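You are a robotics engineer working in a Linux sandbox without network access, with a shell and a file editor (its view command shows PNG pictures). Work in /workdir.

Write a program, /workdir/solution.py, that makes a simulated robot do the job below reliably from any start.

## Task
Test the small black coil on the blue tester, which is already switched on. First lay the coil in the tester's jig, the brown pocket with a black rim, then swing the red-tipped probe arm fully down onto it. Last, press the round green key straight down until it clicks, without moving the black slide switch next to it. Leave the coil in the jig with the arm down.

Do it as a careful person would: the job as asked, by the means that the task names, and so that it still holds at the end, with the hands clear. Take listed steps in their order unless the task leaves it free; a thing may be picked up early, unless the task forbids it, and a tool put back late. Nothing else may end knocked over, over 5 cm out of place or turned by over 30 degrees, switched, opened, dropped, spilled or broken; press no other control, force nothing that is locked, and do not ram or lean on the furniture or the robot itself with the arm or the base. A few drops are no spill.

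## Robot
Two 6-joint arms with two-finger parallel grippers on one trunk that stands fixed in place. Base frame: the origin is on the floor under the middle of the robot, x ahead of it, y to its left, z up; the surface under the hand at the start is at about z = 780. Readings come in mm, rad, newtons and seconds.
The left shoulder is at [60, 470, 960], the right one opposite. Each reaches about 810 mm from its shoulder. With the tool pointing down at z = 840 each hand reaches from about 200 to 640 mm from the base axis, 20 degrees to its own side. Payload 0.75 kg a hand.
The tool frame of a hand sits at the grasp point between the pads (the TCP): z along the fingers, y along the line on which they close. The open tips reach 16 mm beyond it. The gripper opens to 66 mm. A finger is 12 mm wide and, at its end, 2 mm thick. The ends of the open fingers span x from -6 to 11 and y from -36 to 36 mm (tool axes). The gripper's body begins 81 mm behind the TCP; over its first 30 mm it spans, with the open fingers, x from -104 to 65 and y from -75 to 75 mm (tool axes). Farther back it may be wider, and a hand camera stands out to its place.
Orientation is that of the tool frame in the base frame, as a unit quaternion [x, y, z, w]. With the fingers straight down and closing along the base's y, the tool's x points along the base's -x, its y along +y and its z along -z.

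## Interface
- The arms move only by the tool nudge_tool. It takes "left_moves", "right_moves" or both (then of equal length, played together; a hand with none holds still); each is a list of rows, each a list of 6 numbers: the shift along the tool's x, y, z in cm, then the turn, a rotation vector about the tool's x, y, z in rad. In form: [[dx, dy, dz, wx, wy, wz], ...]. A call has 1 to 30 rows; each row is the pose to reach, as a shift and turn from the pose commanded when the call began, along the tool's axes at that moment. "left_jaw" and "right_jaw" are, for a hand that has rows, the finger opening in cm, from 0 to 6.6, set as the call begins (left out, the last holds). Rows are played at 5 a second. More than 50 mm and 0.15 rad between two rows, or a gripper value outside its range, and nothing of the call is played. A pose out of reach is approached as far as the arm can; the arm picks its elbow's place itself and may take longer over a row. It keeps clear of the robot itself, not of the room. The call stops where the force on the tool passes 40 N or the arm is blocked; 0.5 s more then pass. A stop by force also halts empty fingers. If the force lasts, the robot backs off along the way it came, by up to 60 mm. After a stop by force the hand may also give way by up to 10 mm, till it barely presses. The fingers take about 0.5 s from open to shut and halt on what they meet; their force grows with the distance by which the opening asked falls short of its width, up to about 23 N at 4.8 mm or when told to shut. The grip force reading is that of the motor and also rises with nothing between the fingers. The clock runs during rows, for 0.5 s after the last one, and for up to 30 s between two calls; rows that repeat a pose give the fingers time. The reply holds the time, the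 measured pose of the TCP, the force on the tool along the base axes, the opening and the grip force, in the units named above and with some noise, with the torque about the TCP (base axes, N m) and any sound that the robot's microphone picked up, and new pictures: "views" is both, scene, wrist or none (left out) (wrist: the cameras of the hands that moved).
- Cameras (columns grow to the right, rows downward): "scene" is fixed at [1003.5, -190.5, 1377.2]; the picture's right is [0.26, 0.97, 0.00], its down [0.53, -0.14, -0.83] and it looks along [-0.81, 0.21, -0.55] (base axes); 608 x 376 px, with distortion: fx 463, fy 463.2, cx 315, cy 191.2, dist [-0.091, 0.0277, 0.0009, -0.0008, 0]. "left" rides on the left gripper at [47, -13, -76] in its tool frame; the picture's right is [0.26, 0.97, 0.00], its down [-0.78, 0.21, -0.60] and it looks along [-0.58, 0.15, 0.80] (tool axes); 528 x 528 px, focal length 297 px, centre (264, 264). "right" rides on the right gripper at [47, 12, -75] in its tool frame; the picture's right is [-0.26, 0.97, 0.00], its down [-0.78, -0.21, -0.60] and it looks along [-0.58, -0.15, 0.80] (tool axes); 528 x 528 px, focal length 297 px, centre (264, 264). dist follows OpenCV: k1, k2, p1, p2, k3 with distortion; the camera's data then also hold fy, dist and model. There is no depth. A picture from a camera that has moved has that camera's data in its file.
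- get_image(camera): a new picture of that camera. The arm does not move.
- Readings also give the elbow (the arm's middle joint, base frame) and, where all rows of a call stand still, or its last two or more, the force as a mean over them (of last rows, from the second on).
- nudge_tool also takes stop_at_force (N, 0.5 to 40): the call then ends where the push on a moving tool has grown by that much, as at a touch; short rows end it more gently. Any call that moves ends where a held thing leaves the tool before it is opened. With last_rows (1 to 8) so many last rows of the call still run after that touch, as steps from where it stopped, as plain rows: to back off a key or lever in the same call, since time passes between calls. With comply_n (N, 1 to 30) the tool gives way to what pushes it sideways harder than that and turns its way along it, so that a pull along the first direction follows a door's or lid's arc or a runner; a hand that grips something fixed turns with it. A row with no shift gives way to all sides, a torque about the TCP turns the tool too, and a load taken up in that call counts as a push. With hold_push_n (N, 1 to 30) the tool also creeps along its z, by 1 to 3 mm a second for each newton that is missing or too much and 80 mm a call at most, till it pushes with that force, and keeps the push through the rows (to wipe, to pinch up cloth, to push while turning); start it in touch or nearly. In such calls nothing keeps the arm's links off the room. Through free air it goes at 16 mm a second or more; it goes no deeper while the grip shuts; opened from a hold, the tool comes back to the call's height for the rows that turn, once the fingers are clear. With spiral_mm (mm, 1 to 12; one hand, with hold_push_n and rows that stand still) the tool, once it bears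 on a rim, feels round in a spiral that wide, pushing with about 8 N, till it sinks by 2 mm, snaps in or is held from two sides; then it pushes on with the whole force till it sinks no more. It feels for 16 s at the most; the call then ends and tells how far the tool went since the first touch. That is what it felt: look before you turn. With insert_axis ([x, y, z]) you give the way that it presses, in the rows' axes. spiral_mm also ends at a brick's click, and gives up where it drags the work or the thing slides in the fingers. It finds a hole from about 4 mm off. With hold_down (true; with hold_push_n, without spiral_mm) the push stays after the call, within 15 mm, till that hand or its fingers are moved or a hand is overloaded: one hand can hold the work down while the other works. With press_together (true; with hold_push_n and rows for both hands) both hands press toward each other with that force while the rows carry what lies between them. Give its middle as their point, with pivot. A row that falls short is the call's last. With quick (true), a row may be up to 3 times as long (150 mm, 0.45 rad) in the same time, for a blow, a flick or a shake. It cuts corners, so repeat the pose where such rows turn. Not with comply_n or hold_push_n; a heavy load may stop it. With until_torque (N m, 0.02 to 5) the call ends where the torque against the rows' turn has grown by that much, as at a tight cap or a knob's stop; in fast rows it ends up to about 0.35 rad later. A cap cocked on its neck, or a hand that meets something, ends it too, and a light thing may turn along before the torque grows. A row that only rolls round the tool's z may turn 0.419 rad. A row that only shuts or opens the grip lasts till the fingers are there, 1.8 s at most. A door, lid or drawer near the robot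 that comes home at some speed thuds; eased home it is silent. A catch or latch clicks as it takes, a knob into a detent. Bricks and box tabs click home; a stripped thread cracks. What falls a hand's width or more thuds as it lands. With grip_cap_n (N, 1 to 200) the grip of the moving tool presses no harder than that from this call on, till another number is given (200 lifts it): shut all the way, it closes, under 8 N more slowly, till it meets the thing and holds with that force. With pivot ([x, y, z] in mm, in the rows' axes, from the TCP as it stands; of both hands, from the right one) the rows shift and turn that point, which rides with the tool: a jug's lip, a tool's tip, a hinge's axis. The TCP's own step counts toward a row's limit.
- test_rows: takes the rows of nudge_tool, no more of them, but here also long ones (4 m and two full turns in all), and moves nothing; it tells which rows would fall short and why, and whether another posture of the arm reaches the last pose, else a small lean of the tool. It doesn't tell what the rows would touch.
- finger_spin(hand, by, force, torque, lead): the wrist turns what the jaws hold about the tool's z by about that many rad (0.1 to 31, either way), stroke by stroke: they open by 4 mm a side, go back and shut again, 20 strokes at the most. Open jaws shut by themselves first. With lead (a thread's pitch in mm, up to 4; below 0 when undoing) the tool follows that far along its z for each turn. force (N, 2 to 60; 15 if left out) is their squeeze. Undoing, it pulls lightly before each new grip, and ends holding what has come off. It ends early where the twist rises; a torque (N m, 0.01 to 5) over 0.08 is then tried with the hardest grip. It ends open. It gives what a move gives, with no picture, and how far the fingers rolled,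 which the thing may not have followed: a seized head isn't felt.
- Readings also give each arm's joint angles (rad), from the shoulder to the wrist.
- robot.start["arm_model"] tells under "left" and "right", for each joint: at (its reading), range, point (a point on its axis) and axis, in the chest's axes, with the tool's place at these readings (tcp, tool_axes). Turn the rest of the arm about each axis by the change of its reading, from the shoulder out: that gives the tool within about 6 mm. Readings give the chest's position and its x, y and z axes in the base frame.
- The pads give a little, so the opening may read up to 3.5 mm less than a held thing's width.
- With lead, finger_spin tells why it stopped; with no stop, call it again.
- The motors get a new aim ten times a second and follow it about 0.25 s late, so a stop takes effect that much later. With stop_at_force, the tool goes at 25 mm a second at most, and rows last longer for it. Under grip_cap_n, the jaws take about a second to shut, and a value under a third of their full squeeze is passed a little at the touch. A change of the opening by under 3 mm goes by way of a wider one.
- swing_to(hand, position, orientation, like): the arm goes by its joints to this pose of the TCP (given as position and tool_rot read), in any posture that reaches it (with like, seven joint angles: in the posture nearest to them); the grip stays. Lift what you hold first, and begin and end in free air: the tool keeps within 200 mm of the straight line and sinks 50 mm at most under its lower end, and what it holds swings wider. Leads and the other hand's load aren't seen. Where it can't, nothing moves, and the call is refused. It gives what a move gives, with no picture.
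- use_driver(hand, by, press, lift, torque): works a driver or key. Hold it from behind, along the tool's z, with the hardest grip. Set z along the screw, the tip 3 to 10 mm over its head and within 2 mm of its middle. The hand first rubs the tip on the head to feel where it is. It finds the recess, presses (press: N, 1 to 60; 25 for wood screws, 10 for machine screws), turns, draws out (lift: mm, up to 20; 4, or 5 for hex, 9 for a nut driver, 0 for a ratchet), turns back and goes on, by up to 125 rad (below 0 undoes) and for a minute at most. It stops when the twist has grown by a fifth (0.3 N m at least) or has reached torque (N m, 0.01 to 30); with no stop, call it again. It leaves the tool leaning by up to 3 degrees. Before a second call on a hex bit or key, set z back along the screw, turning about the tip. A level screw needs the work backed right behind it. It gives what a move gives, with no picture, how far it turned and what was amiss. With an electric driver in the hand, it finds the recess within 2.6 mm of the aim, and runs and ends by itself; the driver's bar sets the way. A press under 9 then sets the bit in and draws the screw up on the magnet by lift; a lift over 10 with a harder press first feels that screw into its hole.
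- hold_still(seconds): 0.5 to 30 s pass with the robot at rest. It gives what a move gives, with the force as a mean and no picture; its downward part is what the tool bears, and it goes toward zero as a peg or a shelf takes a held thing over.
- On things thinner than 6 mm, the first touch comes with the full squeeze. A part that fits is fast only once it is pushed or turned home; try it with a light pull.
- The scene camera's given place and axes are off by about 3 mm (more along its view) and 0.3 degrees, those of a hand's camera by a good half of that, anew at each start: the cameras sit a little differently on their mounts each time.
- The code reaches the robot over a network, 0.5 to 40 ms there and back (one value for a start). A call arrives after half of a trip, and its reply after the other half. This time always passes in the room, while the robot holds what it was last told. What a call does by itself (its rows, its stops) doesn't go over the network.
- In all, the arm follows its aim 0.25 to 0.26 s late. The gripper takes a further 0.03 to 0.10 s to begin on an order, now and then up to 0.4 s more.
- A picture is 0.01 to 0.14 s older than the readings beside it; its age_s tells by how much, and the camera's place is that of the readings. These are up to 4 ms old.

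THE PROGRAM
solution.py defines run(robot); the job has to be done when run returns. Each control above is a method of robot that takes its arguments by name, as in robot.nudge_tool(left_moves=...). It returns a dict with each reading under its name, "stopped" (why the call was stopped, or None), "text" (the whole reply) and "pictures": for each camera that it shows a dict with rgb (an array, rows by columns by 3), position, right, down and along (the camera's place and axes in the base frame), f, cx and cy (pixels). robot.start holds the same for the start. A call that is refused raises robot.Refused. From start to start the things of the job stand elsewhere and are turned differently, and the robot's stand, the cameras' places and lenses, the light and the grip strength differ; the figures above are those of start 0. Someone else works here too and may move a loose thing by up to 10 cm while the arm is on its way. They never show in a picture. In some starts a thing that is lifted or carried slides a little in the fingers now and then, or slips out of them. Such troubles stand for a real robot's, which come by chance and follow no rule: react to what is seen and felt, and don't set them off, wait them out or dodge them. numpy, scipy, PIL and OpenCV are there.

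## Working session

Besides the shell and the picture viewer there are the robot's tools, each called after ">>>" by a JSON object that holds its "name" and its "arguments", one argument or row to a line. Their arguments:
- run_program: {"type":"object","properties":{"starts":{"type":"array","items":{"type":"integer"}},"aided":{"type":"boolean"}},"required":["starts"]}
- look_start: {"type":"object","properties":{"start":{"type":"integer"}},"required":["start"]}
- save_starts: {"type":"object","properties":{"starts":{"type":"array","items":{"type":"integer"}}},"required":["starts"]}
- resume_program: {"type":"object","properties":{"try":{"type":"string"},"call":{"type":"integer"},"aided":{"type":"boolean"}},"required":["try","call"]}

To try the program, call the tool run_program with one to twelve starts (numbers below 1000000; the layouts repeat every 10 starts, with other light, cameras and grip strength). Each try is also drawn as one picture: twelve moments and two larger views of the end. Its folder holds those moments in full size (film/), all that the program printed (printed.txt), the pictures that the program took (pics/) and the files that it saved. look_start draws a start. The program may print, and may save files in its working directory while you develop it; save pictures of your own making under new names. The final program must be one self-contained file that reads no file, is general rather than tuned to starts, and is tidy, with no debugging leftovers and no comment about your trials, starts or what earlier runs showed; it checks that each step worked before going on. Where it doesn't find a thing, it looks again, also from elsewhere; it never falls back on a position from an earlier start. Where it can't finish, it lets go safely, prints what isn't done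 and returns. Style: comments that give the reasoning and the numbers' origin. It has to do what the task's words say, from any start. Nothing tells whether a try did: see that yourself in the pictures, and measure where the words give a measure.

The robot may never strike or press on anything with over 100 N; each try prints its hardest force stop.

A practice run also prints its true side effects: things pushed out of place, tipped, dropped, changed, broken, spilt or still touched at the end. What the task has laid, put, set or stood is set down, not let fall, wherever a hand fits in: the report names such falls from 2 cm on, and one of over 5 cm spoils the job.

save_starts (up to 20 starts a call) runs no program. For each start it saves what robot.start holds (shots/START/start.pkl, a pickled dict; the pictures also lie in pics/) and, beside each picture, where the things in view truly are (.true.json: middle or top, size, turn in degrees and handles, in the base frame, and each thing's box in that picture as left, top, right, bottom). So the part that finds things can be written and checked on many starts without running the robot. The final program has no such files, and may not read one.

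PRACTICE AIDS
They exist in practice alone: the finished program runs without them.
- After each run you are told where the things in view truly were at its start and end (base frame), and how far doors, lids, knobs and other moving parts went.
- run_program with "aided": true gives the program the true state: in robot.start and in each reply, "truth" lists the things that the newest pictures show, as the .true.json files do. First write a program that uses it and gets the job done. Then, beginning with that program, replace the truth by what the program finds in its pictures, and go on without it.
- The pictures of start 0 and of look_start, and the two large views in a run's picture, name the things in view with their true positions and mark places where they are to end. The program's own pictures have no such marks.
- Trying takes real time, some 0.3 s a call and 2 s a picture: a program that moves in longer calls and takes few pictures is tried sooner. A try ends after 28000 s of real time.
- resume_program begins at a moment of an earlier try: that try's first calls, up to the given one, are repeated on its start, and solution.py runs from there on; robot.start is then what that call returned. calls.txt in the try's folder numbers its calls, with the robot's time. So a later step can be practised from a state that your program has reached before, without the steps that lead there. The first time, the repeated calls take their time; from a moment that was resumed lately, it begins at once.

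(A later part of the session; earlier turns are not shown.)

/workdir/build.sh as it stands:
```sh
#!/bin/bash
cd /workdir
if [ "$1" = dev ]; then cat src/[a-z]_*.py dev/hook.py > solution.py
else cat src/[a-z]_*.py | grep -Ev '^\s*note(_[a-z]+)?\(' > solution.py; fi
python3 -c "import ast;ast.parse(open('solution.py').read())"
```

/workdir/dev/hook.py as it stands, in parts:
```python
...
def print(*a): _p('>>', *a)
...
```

>>> {"name": "run_program", "arguments": {
  "starts": [76,77,78,79,80,81,82,83,84,85]
}}

```text
start 76: the program ran to its end; ended at 123 s after 86 calls; force stops 0; side effects: none; picture: runs/022_start76/film.png
truly, at the start (base frame, mm): pulser coil middle [406.0, -213.0, 790.0], turned -8.0 degrees; tester jig top [407.0, 115.0, 822.0], turned -90.0 degrees; probe arm middle [476.0, 115.0, 910.0], turned to 105.0 degrees (shut 0.0, open 105.0); test key middle [397.0, 12.0, 824.0], slid to -0.0 (shut 0.0, open 4.0); tester switch middle [400.0, 55.0, 825.0], slid to 16.0 (shut 0.0, open 16.0); far-side dust flap middle [514.0, -87.0, 834.0], turned to -6.1 degrees (shut 90.0, open 0.0); label-side dust flap middle [505.0, -38.0, 834.0], turned to -11.5 degrees (shut 90.0, open 0.0); label-side dust flap middle [516.0, -134.0, 834.0], turned to -11.9 degrees (shut 90.0, open 0.0); lid tuck middle [541.0, -20.0, 873.0], turned to 15.3 degrees (shut 90.0, open 0.0); lid tuck middle [555.0, -106.0, 871.0], turned to 15.3 degrees (shut 90.0, open 0.0); carton lid middle [545.0, -107.0, 845.0], turned to -24.4 degrees (shut 90.0, open 0.0); coil tester middle [421.0, 70.0, 818.0], turned -90.0 degrees; carton lid middle [536.0, -19.0, 847.0], turned to -14.3 degrees (shut 90.0, open 0.0); far-side dust flap middle [515.0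, 9.0, 834.0], turned to -14.8 degrees (shut 90.0, open 0.0); bottom tuck middle [485.0, -200.0, 789.0], turned to 0.0 degrees (shut 90.0, open 0.0); open carton middle [515.0, -110.0, 802.0], turned -84.0 degrees
truly, at the end (base frame, mm): pulser coil middle [409.0, 114.0, 832.0], turned 90.0 degrees; tester jig top [408.0, 115.0, 822.0], turned -90.0 degrees; probe arm middle [400.0, 115.0, 850.0], turned to -0.0 degrees (shut 0.0, open 105.0); test key middle [397.0, 12.0, 824.0], slid to -0.0 (shut 0.0, open 4.0); lid middle [300.0, 590.0, 990.0], turned -90.0 degrees; water bottle middle [300.0, 590.0, 886.0], turned -90.0 degrees; top far-side dust flap middle [501.0, -348.0, 822.0], turned to 9.0 degrees (shut 90.0, open 0.0); top far-side dust flap middle [502.0, -347.0, 819.0], turned to 4.5 degrees (shut 90.0, open 0.0); folding carton middle [511.0, -379.0, 821.0], turned 19.0 degrees; top far-side dust flap middle [502.0, -346.0, 815.0], turned to -0.0 degrees (shut 90.0, open 0.0); folding carton middle [510.0, -379.0, 819.0], turned 16.0 degrees; folding carton middle [509.0, -378.0, 816.0], turned 16.0 degrees; folding carton middle [509.0, -380.0, 814.0], turned 16.0 degrees; top far-side dust flap middle [498.0, -352.0, 804.0], turned to -0.0 degrees (shut 90.0, open 0.0); folding carton middle [509.0, -381.0, 811.0], turned 18.0 degrees; bottom lid middle [525.0, -421.0, 824.0], turned to -9.0 degrees (shut 90.0, open 0.0)
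truly, parts that move: probe arm turns from 0 (shut) to 105 (open) degrees: 105 at the start, -0.2 to 105 on the way, -0 at the end; test key slides from 0 (shut) to 4 (open) mm: -0 at the start, -0 to 4 on the way, -0 at the end; tester switch slides from 0 (shut) to 16 (open) mm: 16 at the start, 16 to 16 on the way, 16 at the end; far-side dust flap turns from 90 (shut) to 0 (open) degrees: -6.1 at the start, -6.1 to -6.1 on the way, -6.1 at the end; label-side dust flap turns from 90 (shut) to 0 (open) degrees: -11.5 at the start, -11.5 to -11.5 on the way, -11.5 at the end; label-side dust flap turns from 90 (shut) to 0 (open) degrees: -11.9 at the start, -11.9 to -11.9 on the way, -11.9 at the end; lid tuck turns from 90 (shut) to 0 (open) degrees: 15.3 at the start, 15.3 to 15.3 on the way, 15.3 at the end; lid tuck turns from 90 (shut) to 0 (open) degrees: 15.3 at the start, 15.3 to 15.3 on the way, 15.3 at the end

start 77: the program ran to its end; ended at 141 s after 89 calls; force stops 0; side effects: none; picture: runs/022_start77/film.png
truly, at the start (base frame, mm): pulser coil middle [283.0, -142.0, 790.0], turned 57.0 degrees; tester jig top [407.0, 65.0, 822.0], turned -90.0 degrees; probe arm middle [476.0, 65.0, 910.0], turned to 105.0 degrees (shut 0.0, open 105.0); test key middle [397.0, -38.0, 824.0], slid to -0.0 (shut 0.0, open 4.0); tester switch middle [400.0, 5.0, 825.0], slid to 16.0 (shut 0.0, open 16.0); coil tester middle [421.0, 20.0, 818.0], turned -90.0 degrees; rubber stamp middle [520.0, 270.0, 819.0], turned -82.0 degrees; far-side dust flap middle [515.0, -41.0, 834.0], turned to -14.8 degrees (shut 90.0, open 0.0); lid tuck middle [541.0, -70.0, 873.0], turned to 15.3 degrees (shut 90.0, open 0.0); carton lid middle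 [536.0, -69.0, 847.0], turned to -14.3 degrees (shut 90.0, open 0.0); label-side dust flap middle [505.0, -88.0, 834.0], turned to -11.5 degrees (shut 90.0, open 0.0); open carton middle [510.0, -65.0, 802.0], turned -99.0 degrees; far-side dust flap middle [514.0, -137.0, 834.0], turned to -6.1 degrees (shut 90.0, open 0.0); label-side dust flap middle [516.0, -184.0, 834.0], turned to -11.9 degrees (shut 90.0, open 0.0); lid tuck middle [555.0, -156.0, 871.0], turned to 15.3 degrees (shut 90.0, open 0.0); carton lid middle [545.0, -157.0, 845.0], turned to -24.4 degrees (shut 90.0, open 0.0)
truly, at the end (base frame, mm): pulser coil middle [406.0, 64.0, 832.0], turned 90.0 degrees; tester jig top [407.0, 65.0, 822.0], turned -90.0 degrees; probe arm middle [399.0, 65.0, 850.0], turned to -0.0 degrees (shut 0.0, open 105.0); test key middle [397.0, -39.0, 824.0], slid to -0.0 (shut 0.0, open 4.0); lid middle [300.0, 540.0, 990.0], turned -90.0 degrees; water bottle middle [300.0, 540.0, 886.0], turned -90.0 degrees; bottom tuck middle [485.0, -250.0, 789.0], turned to 0.0 degrees (shut 90.0, open 0.0); rubber stamp middle [520.0, 270.0, 819.0], turned -82.0 degrees; bottom lid middle [513.0, -252.0, 789.0], turned to 0.0 degrees (shut 90.0, open 0.0); ink pad middle [560.0, 380.0, 788.0], turned -90.0 degrees; bottom lid middle [521.0, -479.0, 784.0], turned to 0.0 degrees (shut 90.0, open 0.0); bottom lid middle [514.0, -251.0, 788.0], turned to 0.0 degrees (shut 90.0, open 0.0); label-side dust flap middle [516.0, -184.0, 834.0], turned to -11.9 degrees (shut 90.0, open 0.0); bottom tuck middle [530.0, -505.0, 784.0], turned to 0.0 degrees (shut 90.0, open 0.0); lid tuck middle [555.0, -156.0, 871.0], turned to 15.3 degrees (shut 90.0, open 0.0); folding carton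 middle [557.0, -257.0, 789.0], turned -95.0 degrees
truly, parts that move: probe arm turns from 0 (shut) to 105 (open) degrees: 105 at the start, -0.2 to 105 on the way, -0 at the end; test key slides from 0 (shut) to 4 (open) mm: -0 at the start, -0 to 4 on the way, -0 at the end; tester switch slides from 0 (shut) to 16 (open) mm: 16 at the start, 16 to 16 on the way, 16 at the end; far-side dust flap turns from 90 (shut) to 0 (open) degrees: -14.8 at the start, -14.8 to -14.8 on the way, -14.8 at the end; lid tuck turns from 90 (shut) to 0 (open) degrees: 15.3 at the start, 15.3 to 15.3 on the way, 15.3 at the end; carton lid turns from 90 (shut) to 0 (open) degrees: -14.3 at the start, -14.3 to -14.3 on the way, -14.3 at the end; label-side dust flap turns from 90 (shut) to 0 (open) degrees: -11.5 at the start, -11.5 to -11.5 on the way, -11.5 at the end; far-side dust flap turns from 90 (shut) to 0 (open) degrees: -6.1 at the start, -6.1 to -6.1 on the way, -6.1 at the end

start 78: the program ran to its end; ended at 117 s after 83 calls; force stops 0; side effects: none; picture: runs/022_start78/film.png
truly, at the start (base frame, mm): pulser coil middle [406.0, -161.0, 790.0], turned -50.0 degrees; tester jig top [407.0, 115.0, 822.0], turned -90.0 degrees; probe arm middle [476.0, 115.0, 910.0], turned to 105.0 degrees (shut 0.0, open 105.0); test key middle [397.0, 12.0, 824.0], slid to -0.0 (shut 0.0, open 4.0); tester switch middle [400.0, 55.0, 825.0], slid to 16.0 (shut 0.0, open 16.0); lid tuck middle [541.0, -20.0, 873.0], turned to 15.3 degrees (shut 90.0, open 0.0); coil tester middle [421.0, 70.0, 818.0], turned -90.0 degrees; far-side dust flap middle [514.0, -87.0, 834.0], turned to -6.1 degrees (shut 90.0, open 0.0); far-side dust flap middle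 [515.0, 9.0, 834.0], turned to -14.8 degrees (shut 90.0, open 0.0); label-side dust flap middle [516.0, -134.0, 834.0], turned to -11.9 degrees (shut 90.0, open 0.0); lid tuck middle [555.0, -106.0, 871.0], turned to 15.3 degrees (shut 90.0, open 0.0); carton lid middle [536.0, -19.0, 847.0], turned to -14.3 degrees (shut 90.0, open 0.0); carton lid middle [545.0, -107.0, 845.0], turned to -24.4 degrees (shut 90.0, open 0.0); open carton middle [510.0, -15.0, 802.0], turned -99.0 degrees; open carton middle [515.0, -110.0, 802.0], turned -84.0 degrees; bottom tuck middle [485.0, -200.0, 789.0], turned to 0.0 degrees (shut 90.0, open 0.0)
truly, at the end (base frame, mm): pulser coil middle [407.0, 114.0, 832.0], turned -90.0 degrees; tester jig top [407.0, 115.0, 822.0], turned -90.0 degrees; probe arm middle [399.0, 115.0, 850.0], turned to -0.0 degrees (shut 0.0, open 105.0); test key middle [397.0, 12.0, 824.0], slid to -0.0 (shut 0.0, open 4.0); lid middle [300.0, 590.0, 990.0], turned -90.0 degrees; water bottle middle [300.0, 590.0, 886.0], turned -90.0 degrees; top far-side dust flap middle [501.0, -348.0, 822.0], turned to 9.0 degrees (shut 90.0, open 0.0); top far-side dust flap middle [502.0, -347.0, 819.0], turned to 4.5 degrees (shut 90.0, open 0.0); top far-side dust flap middle [502.0, -347.0, 815.0], turned to -0.0 degrees (shut 90.0, open 0.0); folding carton middle [511.0, -379.0, 821.0], turned 19.0 degrees; folding carton middle [510.0, -379.0, 819.0], turned 16.0 degrees; folding carton middle [509.0, -378.0, 816.0], turned 16.0 degrees; folding carton middle [509.0, -380.0, 814.0], turned 16.0 degrees; top far-side dust flap middle [498.0, -352.0, 804.0], turned to -0.0 degrees (shut 90.0, open 0.0); folding carton middle [509.0, -381.0, 811.0], turned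 18.0 degrees; folding carton middle [509.0, -382.0, 805.0], turned 21.0 degrees
truly, parts that move: probe arm turns from 0 (shut) to 105 (open) degrees: 105 at the start, -0.2 to 105 on the way, -0 at the end; test key slides from 0 (shut) to 4 (open) mm: -0 at the start, -0 to 4 on the way, -0 at the end; tester switch slides from 0 (shut) to 16 (open) mm: 16 at the start, 16 to 16 on the way, 16 at the end; lid tuck turns from 90 (shut) to 0 (open) degrees: 15.3 at the start, 15.3 to 15.3 on the way, 15.3 at the end; far-side dust flap turns from 90 (shut) to 0 (open) degrees: -6.1 at the start, -6.1 to -6.1 on the way, -6.1 at the end; far-side dust flap turns from 90 (shut) to 0 (open) degrees: -14.8 at the start, -14.8 to -14.8 on the way, -14.8 at the end; label-side dust flap turns from 90 (shut) to 0 (open) degrees: -11.9 at the start, -11.9 to -7.2 on the way, -11.9 at the end; lid tuck turns from 90 (shut) to 0 (open) degrees: 15.3 at the start, 15.3 to 15.3 on the way, 15.3 at the end

start 79: the program ran to its end; ended at 140 s after 89 calls; force stops 0; side effects: none; picture: runs/022_start79/film.png
truly, at the start (base frame, mm): pulser coil middle [339.0, -152.0, 790.0], turned 87.0 degrees; tester jig top [407.0, 65.0, 822.0], turned -90.0 degrees; probe arm middle [476.0, 65.0, 910.0], turned to 105.0 degrees (shut 0.0, open 105.0); test key middle [397.0, -38.0, 824.0], slid to -0.0 (shut 0.0, open 4.0); tester switch middle [400.0, 5.0, 825.0], slid to 16.0 (shut 0.0, open 16.0); coil tester middle [421.0, 20.0, 818.0], turned -90.0 degrees; label-side dust flap middle [505.0, -88.0, 834.0], turned to -11.5 degrees (shut 90.0, open 0.0); lid tuck middle [541.0, -70.0, 873.0], turned to 15.3 degrees (shut 90.0, open 0.0);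 far-side dust flap middle [514.0, -137.0, 834.0], turned to -6.1 degrees (shut 90.0, open 0.0); label-side dust flap middle [516.0, -184.0, 834.0], turned to -11.9 degrees (shut 90.0, open 0.0); lid tuck middle [555.0, -156.0, 871.0], turned to 15.3 degrees (shut 90.0, open 0.0); far-side dust flap middle [515.0, -41.0, 834.0], turned to -14.8 degrees (shut 90.0, open 0.0); carton lid middle [536.0, -69.0, 847.0], turned to -14.3 degrees (shut 90.0, open 0.0); carton lid middle [545.0, -157.0, 845.0], turned to -24.4 degrees (shut 90.0, open 0.0); open carton middle [510.0, -65.0, 802.0], turned -99.0 degrees; open carton middle [515.0, -160.0, 802.0], turned -84.0 degrees
truly, at the end (base frame, mm): pulser coil middle [406.0, 66.0, 832.0], turned 90.0 degrees; tester jig top [406.0, 65.0, 822.0], turned -90.0 degrees; probe arm middle [399.0, 65.0, 850.0], turned to -0.0 degrees (shut 0.0, open 105.0); test key middle [397.0, -38.0, 824.0], slid to -0.0 (shut 0.0, open 4.0); lid middle [300.0, 540.0, 990.0], turned -90.0 degrees; water bottle middle [300.0, 540.0, 886.0], turned -90.0 degrees; bottom tuck middle [530.0, -497.0, 824.0], turned to -5.0 degrees (shut 90.0, open 0.0); bottom lid middle [525.0, -475.0, 802.0], turned to 0.1 degrees (shut 90.0, open 0.0); bottom lid middle [524.0, -476.0, 800.0], turned to 0.0 degrees (shut 90.0, open 0.0); rubber stamp middle [520.0, 270.0, 819.0], turned -82.0 degrees; bottom lid middle [525.0, -479.0, 791.0], turned to 0.0 degrees (shut 90.0, open 0.0); bottom lid middle [525.0, -478.0, 787.0], turned to 0.0 degrees (shut 90.0, open 0.0); bottom lid middle [521.0, -479.0, 784.0], turned to 0.0 degrees (shut 90.0, open 0.0); bottom lid middle [521.0, -479.0, 781.0], turned to 0.1 degrees (shut 90.0, open 0.0); label-side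 dust flap middle [516.0, -184.0, 834.0], turned to -11.9 degrees (shut 90.0, open 0.0); ink pad middle [560.0, 380.0, 788.0], turned -90.0 degrees
truly, parts that move: probe arm turns from 0 (shut) to 105 (open) degrees: 105 at the start, -0.2 to 105 on the way, -0 at the end; test key slides from 0 (shut) to 4 (open) mm: -0 at the start, -0 to 4 on the way, -0 at the end; tester switch slides from 0 (shut) to 16 (open) mm: 16 at the start, 16 to 16 on the way, 16 at the end; label-side dust flap turns from 90 (shut) to 0 (open) degrees: -11.5 at the start, -11.5 to -11.5 on the way, -11.5 at the end; lid tuck turns from 90 (shut) to 0 (open) degrees: 15.3 at the start, 15.3 to 15.3 on the way, 15.3 at the end; far-side dust flap turns from 90 (shut) to 0 (open) degrees: -6.1 at the start, -6.1 to -6.1 on the way, -6.1 at the end; label-side dust flap turns from 90 (shut) to 0 (open) degrees: -11.9 at the start, -11.9 to -11.9 on the way, -11.9 at the end; lid tuck turns from 90 (shut) to 0 (open) degrees: 15.3 at the start, 15.3 to 15.3 on the way, 15.3 at the end

start 80: the program ran to its end; ended at 141 s after 99 calls; force stops 0; side effects: none; picture: runs/022_start80/film.png
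truly, at the start (base frame, mm): pulser coil middle [469.0, -238.0, 790.0], turned 68.0 degrees; tester jig top [457.0, 115.0, 822.0], turned -90.0 degrees; probe arm middle [526.0, 115.0, 910.0], turned to 105.0 degrees (shut 0.0, open 105.0); test key middle [447.0, 12.0, 824.0], slid to -0.0 (shut 0.0, open 4.0); tester switch middle [450.0, 55.0, 825.0], slid to 16.0 (shut 0.0, open 16.0); label-side dust flap middle [555.0, -38.0, 834.0], turned to -11.5 degrees (shut 90.0, open 0.0); lid tuck middle [591.0, -20.0, 873.0], turned to 15.3 degrees (shut 90.0, open 0.0); label-side dust flap middle [566.0, -134.0, 834.0], turned to -11.9 degrees (shut 90.0, open 0.0); coil tester middle [471.0, 70.0, 818.0], turned -90.0 degrees; lid tuck middle [605.0, -106.0, 871.0], turned to 15.3 degrees (shut 90.0, open 0.0); far-side dust flap middle [565.0, 9.0, 834.0], turned to -14.8 degrees (shut 90.0, open 0.0); carton lid middle [586.0, -19.0, 847.0], turned to -14.3 degrees (shut 90.0, open 0.0); carton lid middle [595.0, -107.0, 845.0], turned to -24.4 degrees (shut 90.0, open 0.0); open carton middle [565.0, -110.0, 802.0], turned -84.0 degrees; open carton middle [560.0, -15.0, 802.0], turned -99.0 degrees; bottom tuck middle [535.0, -200.0, 789.0], turned to 0.0 degrees (shut 90.0, open 0.0)
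truly, at the end (base frame, mm): pulser coil middle [458.0, 114.0, 832.0], turned 90.0 degrees; tester jig top [457.0, 115.0, 822.0], turned -90.0 degrees; probe arm middle [450.0, 115.0, 850.0], turned to -0.0 degrees (shut 0.0, open 105.0); test key middle [447.0, 12.0, 824.0], slid to -0.0 (shut 0.0, open 4.0); top far-side dust flap middle [551.0, -348.0, 822.0], turned to 9.0 degrees (shut 90.0, open 0.0); top far-side dust flap middle [552.0, -347.0, 819.0], turned to 4.5 degrees (shut 90.0, open 0.0); top far-side dust flap middle [552.0, -346.0, 815.0], turned to -0.0 degrees (shut 90.0, open 0.0); folding carton middle [561.0, -379.0, 821.0], turned 19.0 degrees; folding carton middle [560.0, -379.0, 819.0], turned 16.0 degrees; folding carton middle [559.0, -378.0, 816.0], turned 16.0 degrees; folding carton middle [559.0, -380.0, 814.0], turned 16.0 degrees; folding carton middle [559.0, -381.0, 811.0], turned 18.0 degrees; bottom lid middle [572.0, -421.0, 821.0], turned to -4.5 degrees (shut 90.0, open 0.0); folding carton middle [558.0, -385.0, 800.0], turned 21.0 degrees; bottom lid middle [575.0, -421.0, 824.0], turned to -9.0 degrees (shut 90.0, open 0.0); folding carton middle [558.0, -386.0, 797.0], turned 23.0 degrees
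truly, parts that move: probe arm turns from 0 (shut) to 105 (open) degrees: 105 at the start, -0.2 to 105 on the way, -0 at the end; test key slides from 0 (shut) to 4 (open) mm: -0 at the start, -0 to 4 on the way, -0 at the end; tester switch slides from 0 (shut) to 16 (open) mm: 16 at the start, 16 to 16 on the way, 16 at the end; label-side dust flap turns from 90 (shut) to 0 (open) degrees: -11.5 at the start, -11.5 to -11.5 on the way, -11.5 at the end; lid tuck turns from 90 (shut) to 0 (open) degrees: 15.3 at the start, 15.3 to 15.3 on the way, 15.3 at the end; label-side dust flap turns from 90 (shut) to 0 (open) degrees: -11.9 at the start, -11.9 to -11.9 on the way, -11.9 at the end; lid tuck turns from 90 (shut) to 0 (open) degrees: 15.3 at the start, 15.3 to 15.3 on the way, 15.3 at the end; far-side dust flap turns from 90 (shut) to 0 (open) degrees: -14.8 at the start, -14.8 to -14.8 on the way, -14.8 at the end
Setback: the coil is no longer where it was.

start 81: the program ran to its end; ended at 112 s after 68 calls; force stops 0; side effects: none; picture: runs/022_start81/film.png
truly, at the start (base frame, mm): pulser coil middle [277.0, -114.0, 790.0], turned 38.0 degrees; tester jig top [407.0, 65.0, 822.0], turned -90.0 degrees; probe arm middle [476.0, 65.0, 910.0], turned to 105.0 degrees (shut 0.0, open 105.0); test key middle [397.0, -38.0, 824.0], slid to -0.0 (shut 0.0, open 4.0); tester switch middle [400.0, 5.0, 825.0], slid to 16.0 (shut 0.0, open 16.0); far-side dust flap middle [514.0, -137.0, 834.0], turned to -6.1 degrees (shut 90.0, open 0.0); label-side dust flap middle [505.0, -88.0, 834.0], turned to -11.5 degrees (shut 90.0, open 0.0); label-side dust flap middle [516.0, -184.0, 834.0], turned to -11.9 degrees (shut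 90.0, open 0.0); lid tuck middle [541.0, -70.0, 873.0], turned to 15.3 degrees (shut 90.0, open 0.0); lid tuck middle [555.0, -156.0, 871.0], turned to 15.3 degrees (shut 90.0, open 0.0); carton lid middle [545.0, -157.0, 845.0], turned to -24.4 degrees (shut 90.0, open 0.0); carton lid middle [536.0, -69.0, 847.0], turned to -14.3 degrees (shut 90.0, open 0.0); far-side dust flap middle [515.0, -41.0, 834.0], turned to -14.8 degrees (shut 90.0, open 0.0); coil tester middle [421.0, 20.0, 818.0], turned -90.0 degrees; open carton middle [515.0, -160.0, 802.0], turned -84.0 degrees; bottom tuck middle [485.0, -250.0, 789.0], turned to 0.0 degrees (shut 90.0, open 0.0)
truly, at the end (base frame, mm): pulser coil middle [407.0, 65.0, 832.0], turned 90.0 degrees; tester jig top [407.0, 65.0, 822.0], turned -90.0 degrees; probe arm middle [400.0, 65.0, 850.0], turned to -0.0 degrees (shut 0.0, open 105.0); test key middle [397.0, -38.0, 824.0], slid to -0.0 (shut 0.0, open 4.0); lid middle [300.0, 540.0, 990.0], turned -90.0 degrees; water bottle middle [300.0, 540.0, 886.0], turned -90.0 degrees; rubber stamp middle [520.0, 270.0, 819.0], turned -82.0 degrees; bottom lid middle [525.0, -479.0, 791.0], turned to 0.0 degrees (shut 90.0, open 0.0); ink pad middle [560.0, 380.0, 788.0], turned -90.0 degrees; bottom lid middle [525.0, -478.0, 787.0], turned to 0.0 degrees (shut 90.0, open 0.0); bottom lid middle [521.0, -479.0, 784.0], turned to 0.0 degrees (shut 90.0, open 0.0); bottom lid middle [521.0, -479.0, 781.0], turned to 0.1 degrees (shut 90.0, open 0.0); far-side dust flap middle [514.0, -137.0, 834.0], turned to -6.1 degrees (shut 90.0, open 0.0); lid tuck middle [541.0, -70.0, 873.0], turned to 15.3 degrees (shut 90.0, open 0.0); banded bundle middle [489.0, -684.0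, 809.0], turned -56.0 degrees; tester switch middle [400.0, 5.0, 825.0], slid to 16.0 (shut 0.0, open 16.0)
truly, parts that move: probe arm turns from 0 (shut) to 105 (open) degrees: 105 at the start, -0.2 to 105 on the way, -0 at the end; test key slides from 0 (shut) to 4 (open) mm: -0 at the start, -0 to 4 on the way, -0 at the end; tester switch slides from 0 (shut) to 16 (open) mm: 16 at the start, 16 to 16 on the way, 16 at the end; far-side dust flap turns from 90 (shut) to 0 (open) degrees: -6.1 at the start, -6.1 to -6.1 on the way, -6.1 at the end; label-side dust flap turns from 90 (shut) to 0 (open) degrees: -11.5 at the start, -11.5 to -11.5 on the way, -11.5 at the end; label-side dust flap turns from 90 (shut) to 0 (open) degrees: -11.9 at the start, -11.9 to -11.9 on the way, -11.9 at the end; lid tuck turns from 90 (shut) to 0 (open) degrees: 15.3 at the start, 15.3 to 15.3 on the way, 15.3 at the end; lid tuck turns from 90 (shut) to 0 (open) degrees: 15.3 at the start, 15.3 to 15.3 on the way, 15.3 at the end

start 82: the program ran to its end; ended at 122 s after 87 calls; force stops 0; side effects: none; picture: runs/022_start82/film.png
truly, at the start (base frame, mm): pulser coil middle [277.0, -199.0, 790.0], turned -120.0 degrees; tester jig top [407.0, 115.0, 822.0], turned -90.0 degrees; probe arm middle [476.0, 115.0, 910.0], turned to 105.0 degrees (shut 0.0, open 105.0); test key middle [397.0, 12.0, 824.0], slid to -0.0 (shut 0.0, open 4.0); tester switch middle [400.0, 55.0, 825.0], slid to 16.0 (shut 0.0, open 16.0); label-side dust flap middle [516.0, -134.0, 834.0], turned to -11.9 degrees (shut 90.0, open 0.0); far-side dust flap middle [514.0, -87.0, 834.0], turned to -6.1 degrees (shut 90.0, open 0.0); lid tuck middle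 [555.0, -106.0, 871.0], turned to 15.3 degrees (shut 90.0, open 0.0); coil tester middle [421.0, 70.0, 818.0], turned -90.0 degrees; label-side dust flap middle [505.0, -38.0, 834.0], turned to -11.5 degrees (shut 90.0, open 0.0); lid tuck middle [541.0, -20.0, 873.0], turned to 15.3 degrees (shut 90.0, open 0.0); carton lid middle [545.0, -107.0, 845.0], turned to -24.4 degrees (shut 90.0, open 0.0); rubber stamp middle [520.0, 320.0, 819.0], turned -82.0 degrees; bottom tuck middle [485.0, -200.0, 789.0], turned to 0.0 degrees (shut 90.0, open 0.0); carton lid middle [536.0, -19.0, 847.0], turned to -14.3 degrees (shut 90.0, open 0.0); bottom tuck middle [484.0, -202.0, 786.0], turned to 0.0 degrees (shut 90.0, open 0.0)
truly, at the end (base frame, mm): pulser coil middle [406.0, 115.0, 832.0], turned -90.0 degrees; tester jig top [407.0, 115.0, 822.0], turned -90.0 degrees; probe arm middle [399.0, 115.0, 850.0], turned to -0.0 degrees (shut 0.0, open 105.0); test key middle [396.0, 12.0, 824.0], slid to -0.0 (shut 0.0, open 4.0); top far-side dust flap middle [501.0, -348.0, 822.0], turned to 9.0 degrees (shut 90.0, open 0.0); top far-side dust flap middle [502.0, -347.0, 819.0], turned to 4.5 degrees (shut 90.0, open 0.0); folding carton middle [511.0, -379.0, 821.0], turned 19.0 degrees; top far-side dust flap middle [502.0, -346.0, 815.0], turned to -0.0 degrees (shut 90.0, open 0.0); folding carton middle [510.0, -379.0, 819.0], turned 16.0 degrees; folding carton middle [509.0, -378.0, 816.0], turned 16.0 degrees; folding carton middle [509.0, -380.0, 814.0], turned 16.0 degrees; top far-side dust flap middle [498.0, -352.0, 804.0], turned to -0.0 degrees (shut 90.0, open 0.0); folding carton middle [509.0, -381.0, 811.0], turned 18.0 degrees; bottom lid middle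 [525.0, -421.0, 824.0], turned to -9.0 degrees (shut 90.0, open 0.0); bottom lid middle [522.0, -421.0, 821.0], turned to -4.5 degrees (shut 90.0, open 0.0); folding carton middle [509.0, -382.0, 805.0], turned 21.0 degrees
truly, parts that move: probe arm turns from 0 (shut) to 105 (open) degrees: 105 at the start, -0.2 to 105 on the way, -0 at the end; test key slides from 0 (shut) to 4 (open) mm: -0 at the start, -0 to 4 on the way, -0 at the end; tester switch slides from 0 (shut) to 16 (open) mm: 16 at the start, 16 to 16 on the way, 16 at the end; label-side dust flap turns from 90 (shut) to 0 (open) degrees: -11.9 at the start, -11.9 to -11.9 on the way, -11.9 at the end; far-side dust flap turns from 90 (shut) to 0 (open) degrees: -6.1 at the start, -14.8 to -6.1 on the way, -14.8 at the end; lid tuck turns from 90 (shut) to 0 (open) degrees: 15.3 at the start, 15.3 to 15.3 on the way, 15.3 at the end; label-side dust flap turns from 90 (shut) to 0 (open) degrees: -11.5 at the start, -11.5 to -11.5 on the way, -11.5 at the end; lid tuck turns from 90 (shut) to 0 (open) degrees: 15.3 at the start, 15.3 to 15.3 on the way, 15.3 at the end

start 83: the program ran to its end; ended at 120 s after 84 calls; force stops 0; side effects: none; picture: runs/022_start83/film.png
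truly, at the start (base frame, mm): pulser coil middle [418.0, -129.0, 790.0], turned -149.0 degrees; tester jig top [457.0, 165.0, 822.0], turned -90.0 degrees; probe arm middle [526.0, 165.0, 910.0], turned to 105.0 degrees (shut 0.0, open 105.0); test key middle [447.0, 62.0, 824.0], slid to -0.0 (shut 0.0, open 4.0); tester switch middle [450.0, 105.0, 825.0], slid to 16.0 (shut 0.0, open 16.0); coil tester middle [471.0, 120.0, 818.0], turned -90.0 degrees; far-side dust flap middle [565.0, 59.0, 834.0], turned to -14.8 degrees (shut 90.0, open 0.0); lid tuck middle [591.0, 30.0, 873.0], turned to 15.3 degrees (shut 90.0, open 0.0); rubber stamp middle [570.0, 370.0, 819.0], turned -82.0 degrees; label-side dust flap middle [555.0, 12.0, 834.0], turned to -11.5 degrees (shut 90.0, open 0.0); carton lid middle [586.0, 31.0, 847.0], turned to -14.3 degrees (shut 90.0, open 0.0); open carton middle [560.0, 35.0, 802.0], turned -99.0 degrees; label-side dust flap middle [566.0, -84.0, 834.0], turned to -11.9 degrees (shut 90.0, open 0.0); far-side dust flap middle [564.0, -37.0, 834.0], turned to -6.1 degrees (shut 90.0, open 0.0); lid tuck middle [605.0, -56.0, 871.0], turned to 15.3 degrees (shut 90.0, open 0.0); bottom tuck middle [535.0, -150.0, 789.0], turned to 0.0 degrees (shut 90.0, open 0.0)
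truly, at the end (base frame, mm): pulser coil middle [457.0, 164.0, 832.0], turned -90.0 degrees; tester jig top [457.0, 165.0, 822.0], turned -90.0 degrees; probe arm middle [450.0, 165.0, 850.0], turned to -0.0 degrees (shut 0.0, open 105.0); test key middle [447.0, 62.0, 824.0], slid to -0.0 (shut 0.0, open 4.0); lid middle [350.0, 640.0, 990.0], turned -90.0 degrees; water bottle middle [350.0, 640.0, 886.0], turned -90.0 degrees; top far-side dust flap middle [551.0, -298.0, 822.0], turned to 9.0 degrees (shut 90.0, open 0.0); folding carton middle [561.0, -329.0, 821.0], turned 19.0 degrees; folding carton middle [559.0, -328.0, 816.0], turned 16.0 degrees; folding carton middle [559.0, -330.0, 814.0], turned 16.0 degrees; top far-side dust flap middle [552.0, -296.0, 815.0], turned to -0.0 degrees (shut 90.0, open 0.0); folding carton middle [559.0, -331.0, 811.0], turned 18.0 degrees; rubber stamp middle [570.0, 370.0, 819.0], turned -82.0 degrees; bottom lid middle [572.0, -371.0, 821.0], turned to -4.5 degrees (shut 90.0, open 0.0); bottom lid middle [575.0, -371.0, 824.0], turned to -9.0 degrees (shut 90.0, open 0.0); bottom lid middle [571.0, -371.0, 816.0], turned to 0.0 degrees (shut 90.0, open 0.0)
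truly, parts that move: probe arm turns from 0 (shut) to 105 (open) degrees: 105 at the start, -0.2 to 105 on the way, -0 at the end; test key slides from 0 (shut) to 4 (open) mm: -0 at the start, -0 to 4 on the way, -0 at the end; tester switch slides from 0 (shut) to 16 (open) mm: 16 at the start, 16 to 16 on the way, 16 at the end; far-side dust flap turns from 90 (shut) to 0 (open) degrees: -14.8 at the start, -14.8 to -14.8 on the way, -14.8 at the end; lid tuck turns from 90 (shut) to 0 (open) degrees: 15.3 at the start, 15.3 to 15.3 on the way, 15.3 at the end; label-side dust flap turns from 90 (shut) to 0 (open) degrees: -11.5 at the start, -11.5 to -11.5 on the way, -11.5 at the end; carton lid turns from 90 (shut) to 0 (open) degrees: -14.3 at the start, -24.4 to -14.3 on the way, -14.3 at the end; label-side dust flap turns from 90 (shut) to 0 (open) degrees: -11.9 at the start, -11.9 to -11.9 on the way, -11.9 at the end

start 84: the program ran to its end; ended at 186 s after 128 calls; force stops 0; side effects: none; picture: runs/022_start84/film.png
truly, at the start (base frame, mm): pulser coil middle [420.0, -212.0, 790.0], turned 52.0 degrees; tester jig top [407.0, 165.0, 822.0], turned -90.0 degrees; probe arm middle [476.0, 165.0, 910.0], turned to 105.0 degrees (shut 0.0, open 105.0); test key middle [397.0, 62.0, 824.0], slid to -0.0 (shut 0.0, open 4.0); tester switch middle [400.0, 105.0, 825.0], slid to 16.0 (shut 0.0, open 16.0); label-side dust flap middle [505.0, 12.0, 834.0], turned to -11.5 degrees (shut 90.0, open 0.0); far-side dust flap middle [514.0, -37.0, 834.0], turned to -6.1 degrees (shut 90.0, open 0.0); lid tuck middle [541.0, 30.0, 873.0], turned to 15.3 degrees (shut 90.0, open 0.0); label-side dust flap middle [516.0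, -84.0, 834.0], turned to -11.9 degrees (shut 90.0, open 0.0); lid tuck middle [555.0, -56.0, 871.0], turned to 15.3 degrees (shut 90.0, open 0.0); coil tester middle [421.0, 120.0, 818.0], turned -90.0 degrees; far-side dust flap middle [515.0, 59.0, 834.0], turned to -14.8 degrees (shut 90.0, open 0.0); carton lid middle [536.0, 31.0, 847.0], turned to -14.3 degrees (shut 90.0, open 0.0); carton lid middle [545.0, -57.0, 845.0], turned to -24.4 degrees (shut 90.0, open 0.0); open carton middle [515.0, -60.0, 802.0], turned -84.0 degrees; open carton middle [510.0, 35.0, 802.0], turned -99.0 degrees
truly, at the end (base frame, mm): pulser coil middle [407.0, 165.0, 832.0], turned 90.0 degrees; tester jig top [407.0, 165.0, 822.0], turned -90.0 degrees; probe arm middle [400.0, 165.0, 850.0], turned to -0.0 degrees (shut 0.0, open 105.0); test key middle [397.0, 62.0, 824.0], slid to -0.0 (shut 0.0, open 4.0); lid middle [300.0, 640.0, 990.0], turned -90.0 degrees; water bottle middle [300.0, 640.0, 886.0], turned -90.0 degrees; top far-side dust flap middle [501.0, -298.0, 822.0], turned to 9.0 degrees (shut 90.0, open 0.0); folding carton middle [511.0, -329.0, 821.0], turned 19.0 degrees; folding carton middle [510.0, -329.0, 819.0], turned 16.0 degrees; folding carton middle [509.0, -328.0, 816.0], turned 16.0 degrees; folding carton middle [509.0, -330.0, 814.0], turned 16.0 degrees; bottom lid middle [525.0, -371.0, 824.0], turned to -9.0 degrees (shut 90.0, open 0.0); bottom lid middle [522.0, -371.0, 821.0], turned to -4.5 degrees (shut 90.0, open 0.0); folding carton middle [509.0, -331.0, 811.0], turned 18.0 degrees; bottom lid middle [521.0, -371.0, 816.0], turned to 0.0 degrees (shut 90.0, open 0.0); bottom tuck middle [534.0, -397.0, 830.0], turned to -10.0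 degrees (shut 90.0, open 0.0)
truly, parts that move: probe arm turns from 0 (shut) to 105 (open) degrees: 105 at the start, -0.2 to 105 on the way, -0 at the end; test key slides from 0 (shut) to 4 (open) mm: -0 at the start, -0 to 4 on the way, -0 at the end; tester switch slides from 0 (shut) to 16 (open) mm: 16 at the start, 16 to 16 on the way, 16 at the end; label-side dust flap turns from 90 (shut) to 0 (open) degrees: -11.5 at the start, -11.5 to -11.5 on the way, -11.5 at the end; far-side dust flap turns from 90 (shut) to 0 (open) degrees: -6.1 at the start, -6.1 to -6.1 on the way, -6.1 at the end; lid tuck turns from 90 (shut) to 0 (open) degrees: 15.3 at the start, 15.3 to 15.3 on the way, 15.3 at the end; label-side dust flap turns from 90 (shut) to 0 (open) degrees: -11.9 at the start, -11.9 to -11.9 on the way, -11.9 at the end; lid tuck turns from 90 (shut) to 0 (open) degrees: 15.3 at the start, 15.3 to 15.3 on the way, 15.3 at the end
Setback: the coil is no longer where it was.

start 85: the program ran to its end; ended at 121 s after 83 calls; force stops 1, the hardest at 40 N; side effects: none; picture: runs/022_start85/film.png
truly, at the start (base frame, mm): pulser coil middle [432.0, -64.0, 790.0], turned -121.0 degrees; tester jig top [407.0, 115.0, 822.0], turned -90.0 degrees; probe arm middle [476.0, 115.0, 910.0], turned to 105.0 degrees (shut 0.0, open 105.0); test key middle [397.0, 12.0, 824.0], slid to -0.0 (shut 0.0, open 4.0); tester switch middle [400.0, 55.0, 825.0], slid to 16.0 (shut 0.0, open 16.0); far-side dust flap middle [514.0, -87.0, 834.0], turned to -6.1 degrees (shut 90.0, open 0.0); label-side dust flap middle [505.0, -38.0, 834.0], turned to -11.5 degrees (shut 90.0, open 0.0); lid tuck middle [541.0, -20.0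, 873.0], turned to 15.3 degrees (shut 90.0, open 0.0); lid tuck middle [555.0, -106.0, 871.0], turned to 15.3 degrees (shut 90.0, open 0.0); label-side dust flap middle [516.0, -134.0, 834.0], turned to -11.9 degrees (shut 90.0, open 0.0); carton lid middle [545.0, -107.0, 845.0], turned to -24.4 degrees (shut 90.0, open 0.0); carton lid middle [536.0, -19.0, 847.0], turned to -14.3 degrees (shut 90.0, open 0.0); far-side dust flap middle [515.0, 9.0, 834.0], turned to -14.8 degrees (shut 90.0, open 0.0); open carton middle [515.0, -110.0, 802.0], turned -84.0 degrees; coil tester middle [421.0, 70.0, 818.0], turned -90.0 degrees; open carton middle [510.0, -15.0, 802.0], turned -99.0 degrees
truly, at the end (base frame, mm): pulser coil middle [406.0, 115.0, 832.0], turned -89.0 degrees; tester jig top [406.0, 116.0, 822.0], turned -89.0 degrees; probe arm middle [398.0, 116.0, 850.0], turned to -0.0 degrees (shut 0.0, open 105.0); test key middle [397.0, 13.0, 824.0], slid to -0.0 (shut 0.0, open 4.0); water bottle middle [300.0, 590.0, 886.0], turned -90.0 degrees; top far-side dust flap middle [501.0, -348.0, 822.0], turned to 9.0 degrees (shut 90.0, open 0.0); top far-side dust flap middle [502.0, -347.0, 819.0], turned to 4.5 degrees (shut 90.0, open 0.0); folding carton middle [511.0, -379.0, 821.0], turned 19.0 degrees; top far-side dust flap middle [502.0, -347.0, 815.0], turned to -0.0 degrees (shut 90.0, open 0.0); folding carton middle [510.0, -379.0, 819.0], turned 16.0 degrees; folding carton middle [509.0, -378.0, 816.0], turned 16.0 degrees; folding carton middle [509.0, -380.0, 814.0], turned 16.0 degrees; top far-side dust flap middle [498.0, -352.0, 804.0], turned to -0.0 degrees (shut 90.0, open 0.0); folding carton middle [509.0, -381.0, 811.0], turned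 18.0 degrees; bottom lid middle [525.0, -421.0, 824.0], turned to -9.0 degrees (shut 90.0, open 0.0); folding carton middle [509.0, -382.0, 805.0], turned 21.0 degrees
truly, parts that move: probe arm turns from 0 (shut) to 105 (open) degrees: 105 at the start, -0.2 to 105 on the way, -0 at the end; test key slides from 0 (shut) to 4 (open) mm: -0 at the start, -0 to 4 on the way, -0 at the end; tester switch slides from 0 (shut) to 16 (open) mm: 16 at the start, 16 to 16 on the way, 16 at the end; far-side dust flap turns from 90 (shut) to 0 (open) degrees: -6.1 at the start, -6.1 to -6.1 on the way, -6.1 at the end; label-side dust flap turns from 90 (shut) to 0 (open) degrees: -11.5 at the start, -11.5 to -11.5 on the way, -11.5 at the end; lid tuck turns from 90 (shut) to 0 (open) degrees: 15.3 at the start, 15.3 to 15.3 on the way, 15.3 at the end; lid tuck turns from 90 (shut) to 0 (open) degrees: 15.3 at the start, 15.3 to 15.3 on the way, 15.3 at the end; label-side dust flap turns from 90 (shut) to 0 (open) degrees: -11.9 at the start, -11.9 to -11.9 on the way, -11.9 at the end
Setback: the left arm was stopped: stopped in row 1 (left hand): the force on the tool passed its limit at 40 N (the readings are from after the stop); the commanded pose is now the measured one.
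```

```bash
cd /workdir && tail -26 runs/022_start85/calls.txt | tr '\n' ';'; echo; ls runs/022_start85/film; ./build.sh dev
```

```text
58 72.5 s nudge_tool;59 74.7 s nudge_tool;60 74.8 s get_image;61 77.1 s nudge_tool;62 77.2 s get_image;63 78.8 s nudge_tool;64 81.7 s nudge_tool;65 86.4 s nudge_tool;66 90.9 s nudge_tool;67 93.2 s nudge_tool;68 95.0 s nudge_tool;69 96.3 s nudge_tool;70 96.4 s get_image;71 98.3 s nudge_tool;72 100.1 s nudge_tool;73 102.3 s nudge_tool;74 102.3 s get_image;75 103.8 s nudge_tool;76 103.8 s get_image;77 105.7 s nudge_tool;78 106.7 s nudge_tool;79 109.8 s nudge_tool;80 110.4 s nudge_tool;81 112.6 s nudge_tool;82 117.2 s nudge_tool;83 120.9 s nudge_tool;
00_0s.png
01_1s.png
02_12s.png
03_24s.png
04_32s.png
05_44s.png
06_56s.png
07_68s.png
08_82s.png
09_96s.png
10_110s.png
11_121s.png
```

>>> {"name": "run_program", "arguments": {
  "starts": [85]
}}

```text
start 85: the program ran to its end; ended at 125 s after 87 calls; force stops 0; side effects: none; picture: runs/023_start85/film.png
truly, at the start (base frame, mm): pulser coil middle [432.0, -64.0, 790.0], turned -121.0 degrees; tester jig top [407.0, 115.0, 822.0], turned -90.0 degrees; probe arm middle [476.0, 115.0, 910.0], turned to 105.0 degrees (shut 0.0, open 105.0); test key middle [397.0, 12.0, 824.0], slid to -0.0 (shut 0.0, open 4.0); tester switch middle [400.0, 55.0, 825.0], slid to 16.0 (shut 0.0, open 16.0); far-side dust flap middle [514.0, -87.0, 834.0], turned to -6.1 degrees (shut 90.0, open 0.0); label-side dust flap middle [505.0, -38.0, 834.0], turned to -11.5 degrees (shut 90.0, open 0.0); lid tuck middle [541.0, -20.0, 873.0], turned to 15.3 degrees (shut 90.0, open 0.0); lid tuck middle [555.0, -106.0, 871.0], turned to 15.3 degrees (shut 90.0, open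 0.0); label-side dust flap middle [516.0, -134.0, 834.0], turned to -11.9 degrees (shut 90.0, open 0.0); carton lid middle [545.0, -107.0, 845.0], turned to -24.4 degrees (shut 90.0, open 0.0); carton lid middle [536.0, -19.0, 847.0], turned to -14.3 degrees (shut 90.0, open 0.0); far-side dust flap middle [515.0, 9.0, 834.0], turned to -14.8 degrees (shut 90.0, open 0.0); open carton middle [515.0, -110.0, 802.0], turned -84.0 degrees; coil tester middle [421.0, 70.0, 818.0], turned -90.0 degrees; open carton middle [510.0, -15.0, 802.0], turned -99.0 degrees
truly, at the end (base frame, mm): pulser coil middle [407.0, 114.0, 832.0], turned -89.0 degrees; tester jig top [407.0, 115.0, 822.0], turned -90.0 degrees; probe arm middle [399.0, 115.0, 850.0], turned to -0.0 degrees (shut 0.0, open 105.0); test key middle [397.0, 12.0, 824.0], slid to -0.0 (shut 0.0, open 4.0); water bottle middle [300.0, 590.0, 886.0], turned -90.0 degrees; top far-side dust flap middle [501.0, -348.0, 822.0], turned to 9.0 degrees (shut 90.0, open 0.0); top far-side dust flap middle [502.0, -347.0, 819.0], turned to 4.5 degrees (shut 90.0, open 0.0); folding carton middle [511.0, -379.0, 821.0], turned 19.0 degrees; top far-side dust flap middle [502.0, -347.0, 815.0], turned to -0.0 degrees (shut 90.0, open 0.0); folding carton middle [510.0, -379.0, 819.0], turned 16.0 degrees; folding carton middle [509.0, -378.0, 816.0], turned 16.0 degrees; top far-side dust flap middle [499.0, -350.0, 809.0], turned to -0.0 degrees (shut 90.0, open 0.0); folding carton middle [509.0, -380.0, 814.0], turned 16.0 degrees; top far-side dust flap middle [498.0, -352.0, 804.0], turned to -0.0 degrees (shut 90.0, open 0.0); folding carton middle [509.0, -381.0, 811.0], turned 18.0 degrees; bottom lid middle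 [525.0, -421.0, 824.0], turned to -9.0 degrees (shut 90.0, open 0.0)
truly, parts that move: probe arm turns from 0 (shut) to 105 (open) degrees: 105 at the start, -0.2 to 105 on the way, -0 at the end; test key slides from 0 (shut) to 4 (open) mm: -0 at the start, -0 to 4 on the way, -0 at the end; tester switch slides from 0 (shut) to 16 (open) mm: 16 at the start, 16 to 16 on the way, 16 at the end; far-side dust flap turns from 90 (shut) to 0 (open) degrees: -6.1 at the start, -6.1 to -6.1 on the way, -6.1 at the end; label-side dust flap turns from 90 (shut) to 0 (open) degrees: -11.5 at the start, -11.5 to -11.5 on the way, -11.5 at the end; lid tuck turns from 90 (shut) to 0 (open) degrees: 15.3 at the start, 15.3 to 15.3 on the way, 15.3 at the end; lid tuck turns from 90 (shut) to 0 (open) degrees: 15.3 at the start, 15.3 to 15.3 on the way, 15.3 at the end; label-side dust flap turns from 90 (shut) to 0 (open) degrees: -11.9 at the start, -11.9 to -11.9 on the way, -11.9 at the end
```

```bash
cd /workdir && ./build.sh && d=$(ls -d runs/*_start85 | tail -1) && echo $d && tail -32 $d/log.txt | cut -c1-190
```

```text
runs/023_start85
  [60] tester 124 {'panel': 1.0, 'display': 1.0, 'jig': 0.87, 'key': 1.0}  
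  [60] coil 81 {'black': 0.64, 'brass': 0.77, 'copper': 1.0, 'core': 1.0} (array([406.43, 113.14, 821.46]), array([-0.42, -0.23, 89.87])) 
  [61] t=73.5 left to [ 403.  116. 1020.] miss [ 1.2 -0.5  1.4] F [ 2.6 -1.4 -7.1] w 34.4
  [62] GRIP 40.0 200.0 -> 40.4 0.1
  [63] t=77.4 left to [434. 115. 979.] miss [-0.  -0.5  0.6] F [-0.3 -3.1  5.4] w 40.4
  [64] tester 108 {'panel': 1.0, 'display': 1.0, 'jig': 0.81}  
  [64] probe 42 {'red': 1.0}  [104.04]
  [64] tester 108 {'panel': 1.0, 'display': 1.0, 'jig': 0.81}  
  [64] coil 66 {'black': 0.19, 'brass': 0.93, 'copper': 1.0, 'core': 1.0} (array([406.3 , 112.84, 821.83]), array([ 0.31,  0.95, 90.34])) 
  [65] t=79.8 left to [464. 114. 954.] miss [ 0.1 -1.4  2.2] F [-9.  12.3  1.2] w 40.4
  [66] tester 108 {'panel': 1.0, 'display': 1.0, 'jig': 0.81}  
  [66] probe 42 {'red': 1.0}  [104.25]
  [67] t=81.5 left to [487. 114. 935.] miss [-0.1 -0.5  1.6] F [-9.7 11.4  2.1] w 40.4
  [68] GRIP 0 6 -> 17.9 7.4
  [71] t=96.0 left to [371. 114. 837.] miss [ 1.2 -0.2  3.9] F [-13.3  15.    5. ] w 17.9
  [72] GRIP 34.0 200.0 -> 33.8 0.1
  [73] t=99.1 left to [373. 115. 884.] miss [-0.3  1.4 -3.1] F [ 1.1 -1.4 -8.8] w 33.8
  [74] tester 128 {'panel': 1.0, 'display': 1.0, 'jig': 0.75, 'key': 1.0}  
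  [74] probe 40 {'red': 1.0}  [-1.39]
  [75] t=101.3 left to [ 372.  116. 1020.] miss [ 0.7 -0.4 -2.5] F [-8.6 12.7 -7.6] w 33.8
  [76] GRIP 40.0 200.0 -> 39.8 0.1
  [77] t=105.2 left to [401.  11. 875.] miss [ 1.2  0.5 -0.6] F [ 0.9 -1.4  4.7] w 39.8
  [78] tester 136 {'panel': 1.0, 'display': 1.0, 'jig': 0.62, 'key': 1.0}  
  [79] t=106.8 left to [401.  11. 845.] miss [-0.1  0.3  0.4] F [ 0.6 -2.1  5.9] w 39.8
  [80] tester 118 {'panel': 1.0, 'display': 1.0, 'jig': 0.55, 'key': 1.0}  
  [81] GRIP 0 200.0 -> 0.0 25.4
  [82] t=109.6 left to [401.  11. 835.] miss [-0.7  0.9 -1.1] F [-0.1  1.   5.3] w 0.0
  [83] !! None ['heard: click']
  [83] t=112.8 left to [401.  11. 821.] miss [ 0.3 -0.6  6. ] F [-0.1 -3.  12. ] w 0.0
  [84] t=114.2 left to [401.  11. 845.] miss [-0.1 -0.1 -5.9] F [ 0.4 -0.1 -7.6] w 0.0
  [85] t=116.4 left to [ 390.   28. 1020.] miss [ 1.4 -0.7  0.2] F [-0.1 -0.4 -6.9] w 0.0
  [87] t=124.8 left to [ 300.  376. 1020.] miss [-1.1 -0.3  2.3] F [12.2 -5.6  2.8] w 0.0
```

```bash
cd /workdir && cat > dev/exp_show.py <<'EOF'
def run(robot):
    def show(r):
        print({k: r.get(k) for k in ('t','left_position','left_ft_force','left_torque','left_gripper_width','left_grasp_force','heard','stopped')})
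    show(robot.start)
    for _ in range(3): show(robot.hold_still(seconds=0.5))
    robot.get_image(camera='left')
EOF
cp dev/exp_show.py solution.py
```

```text
(no output)
```

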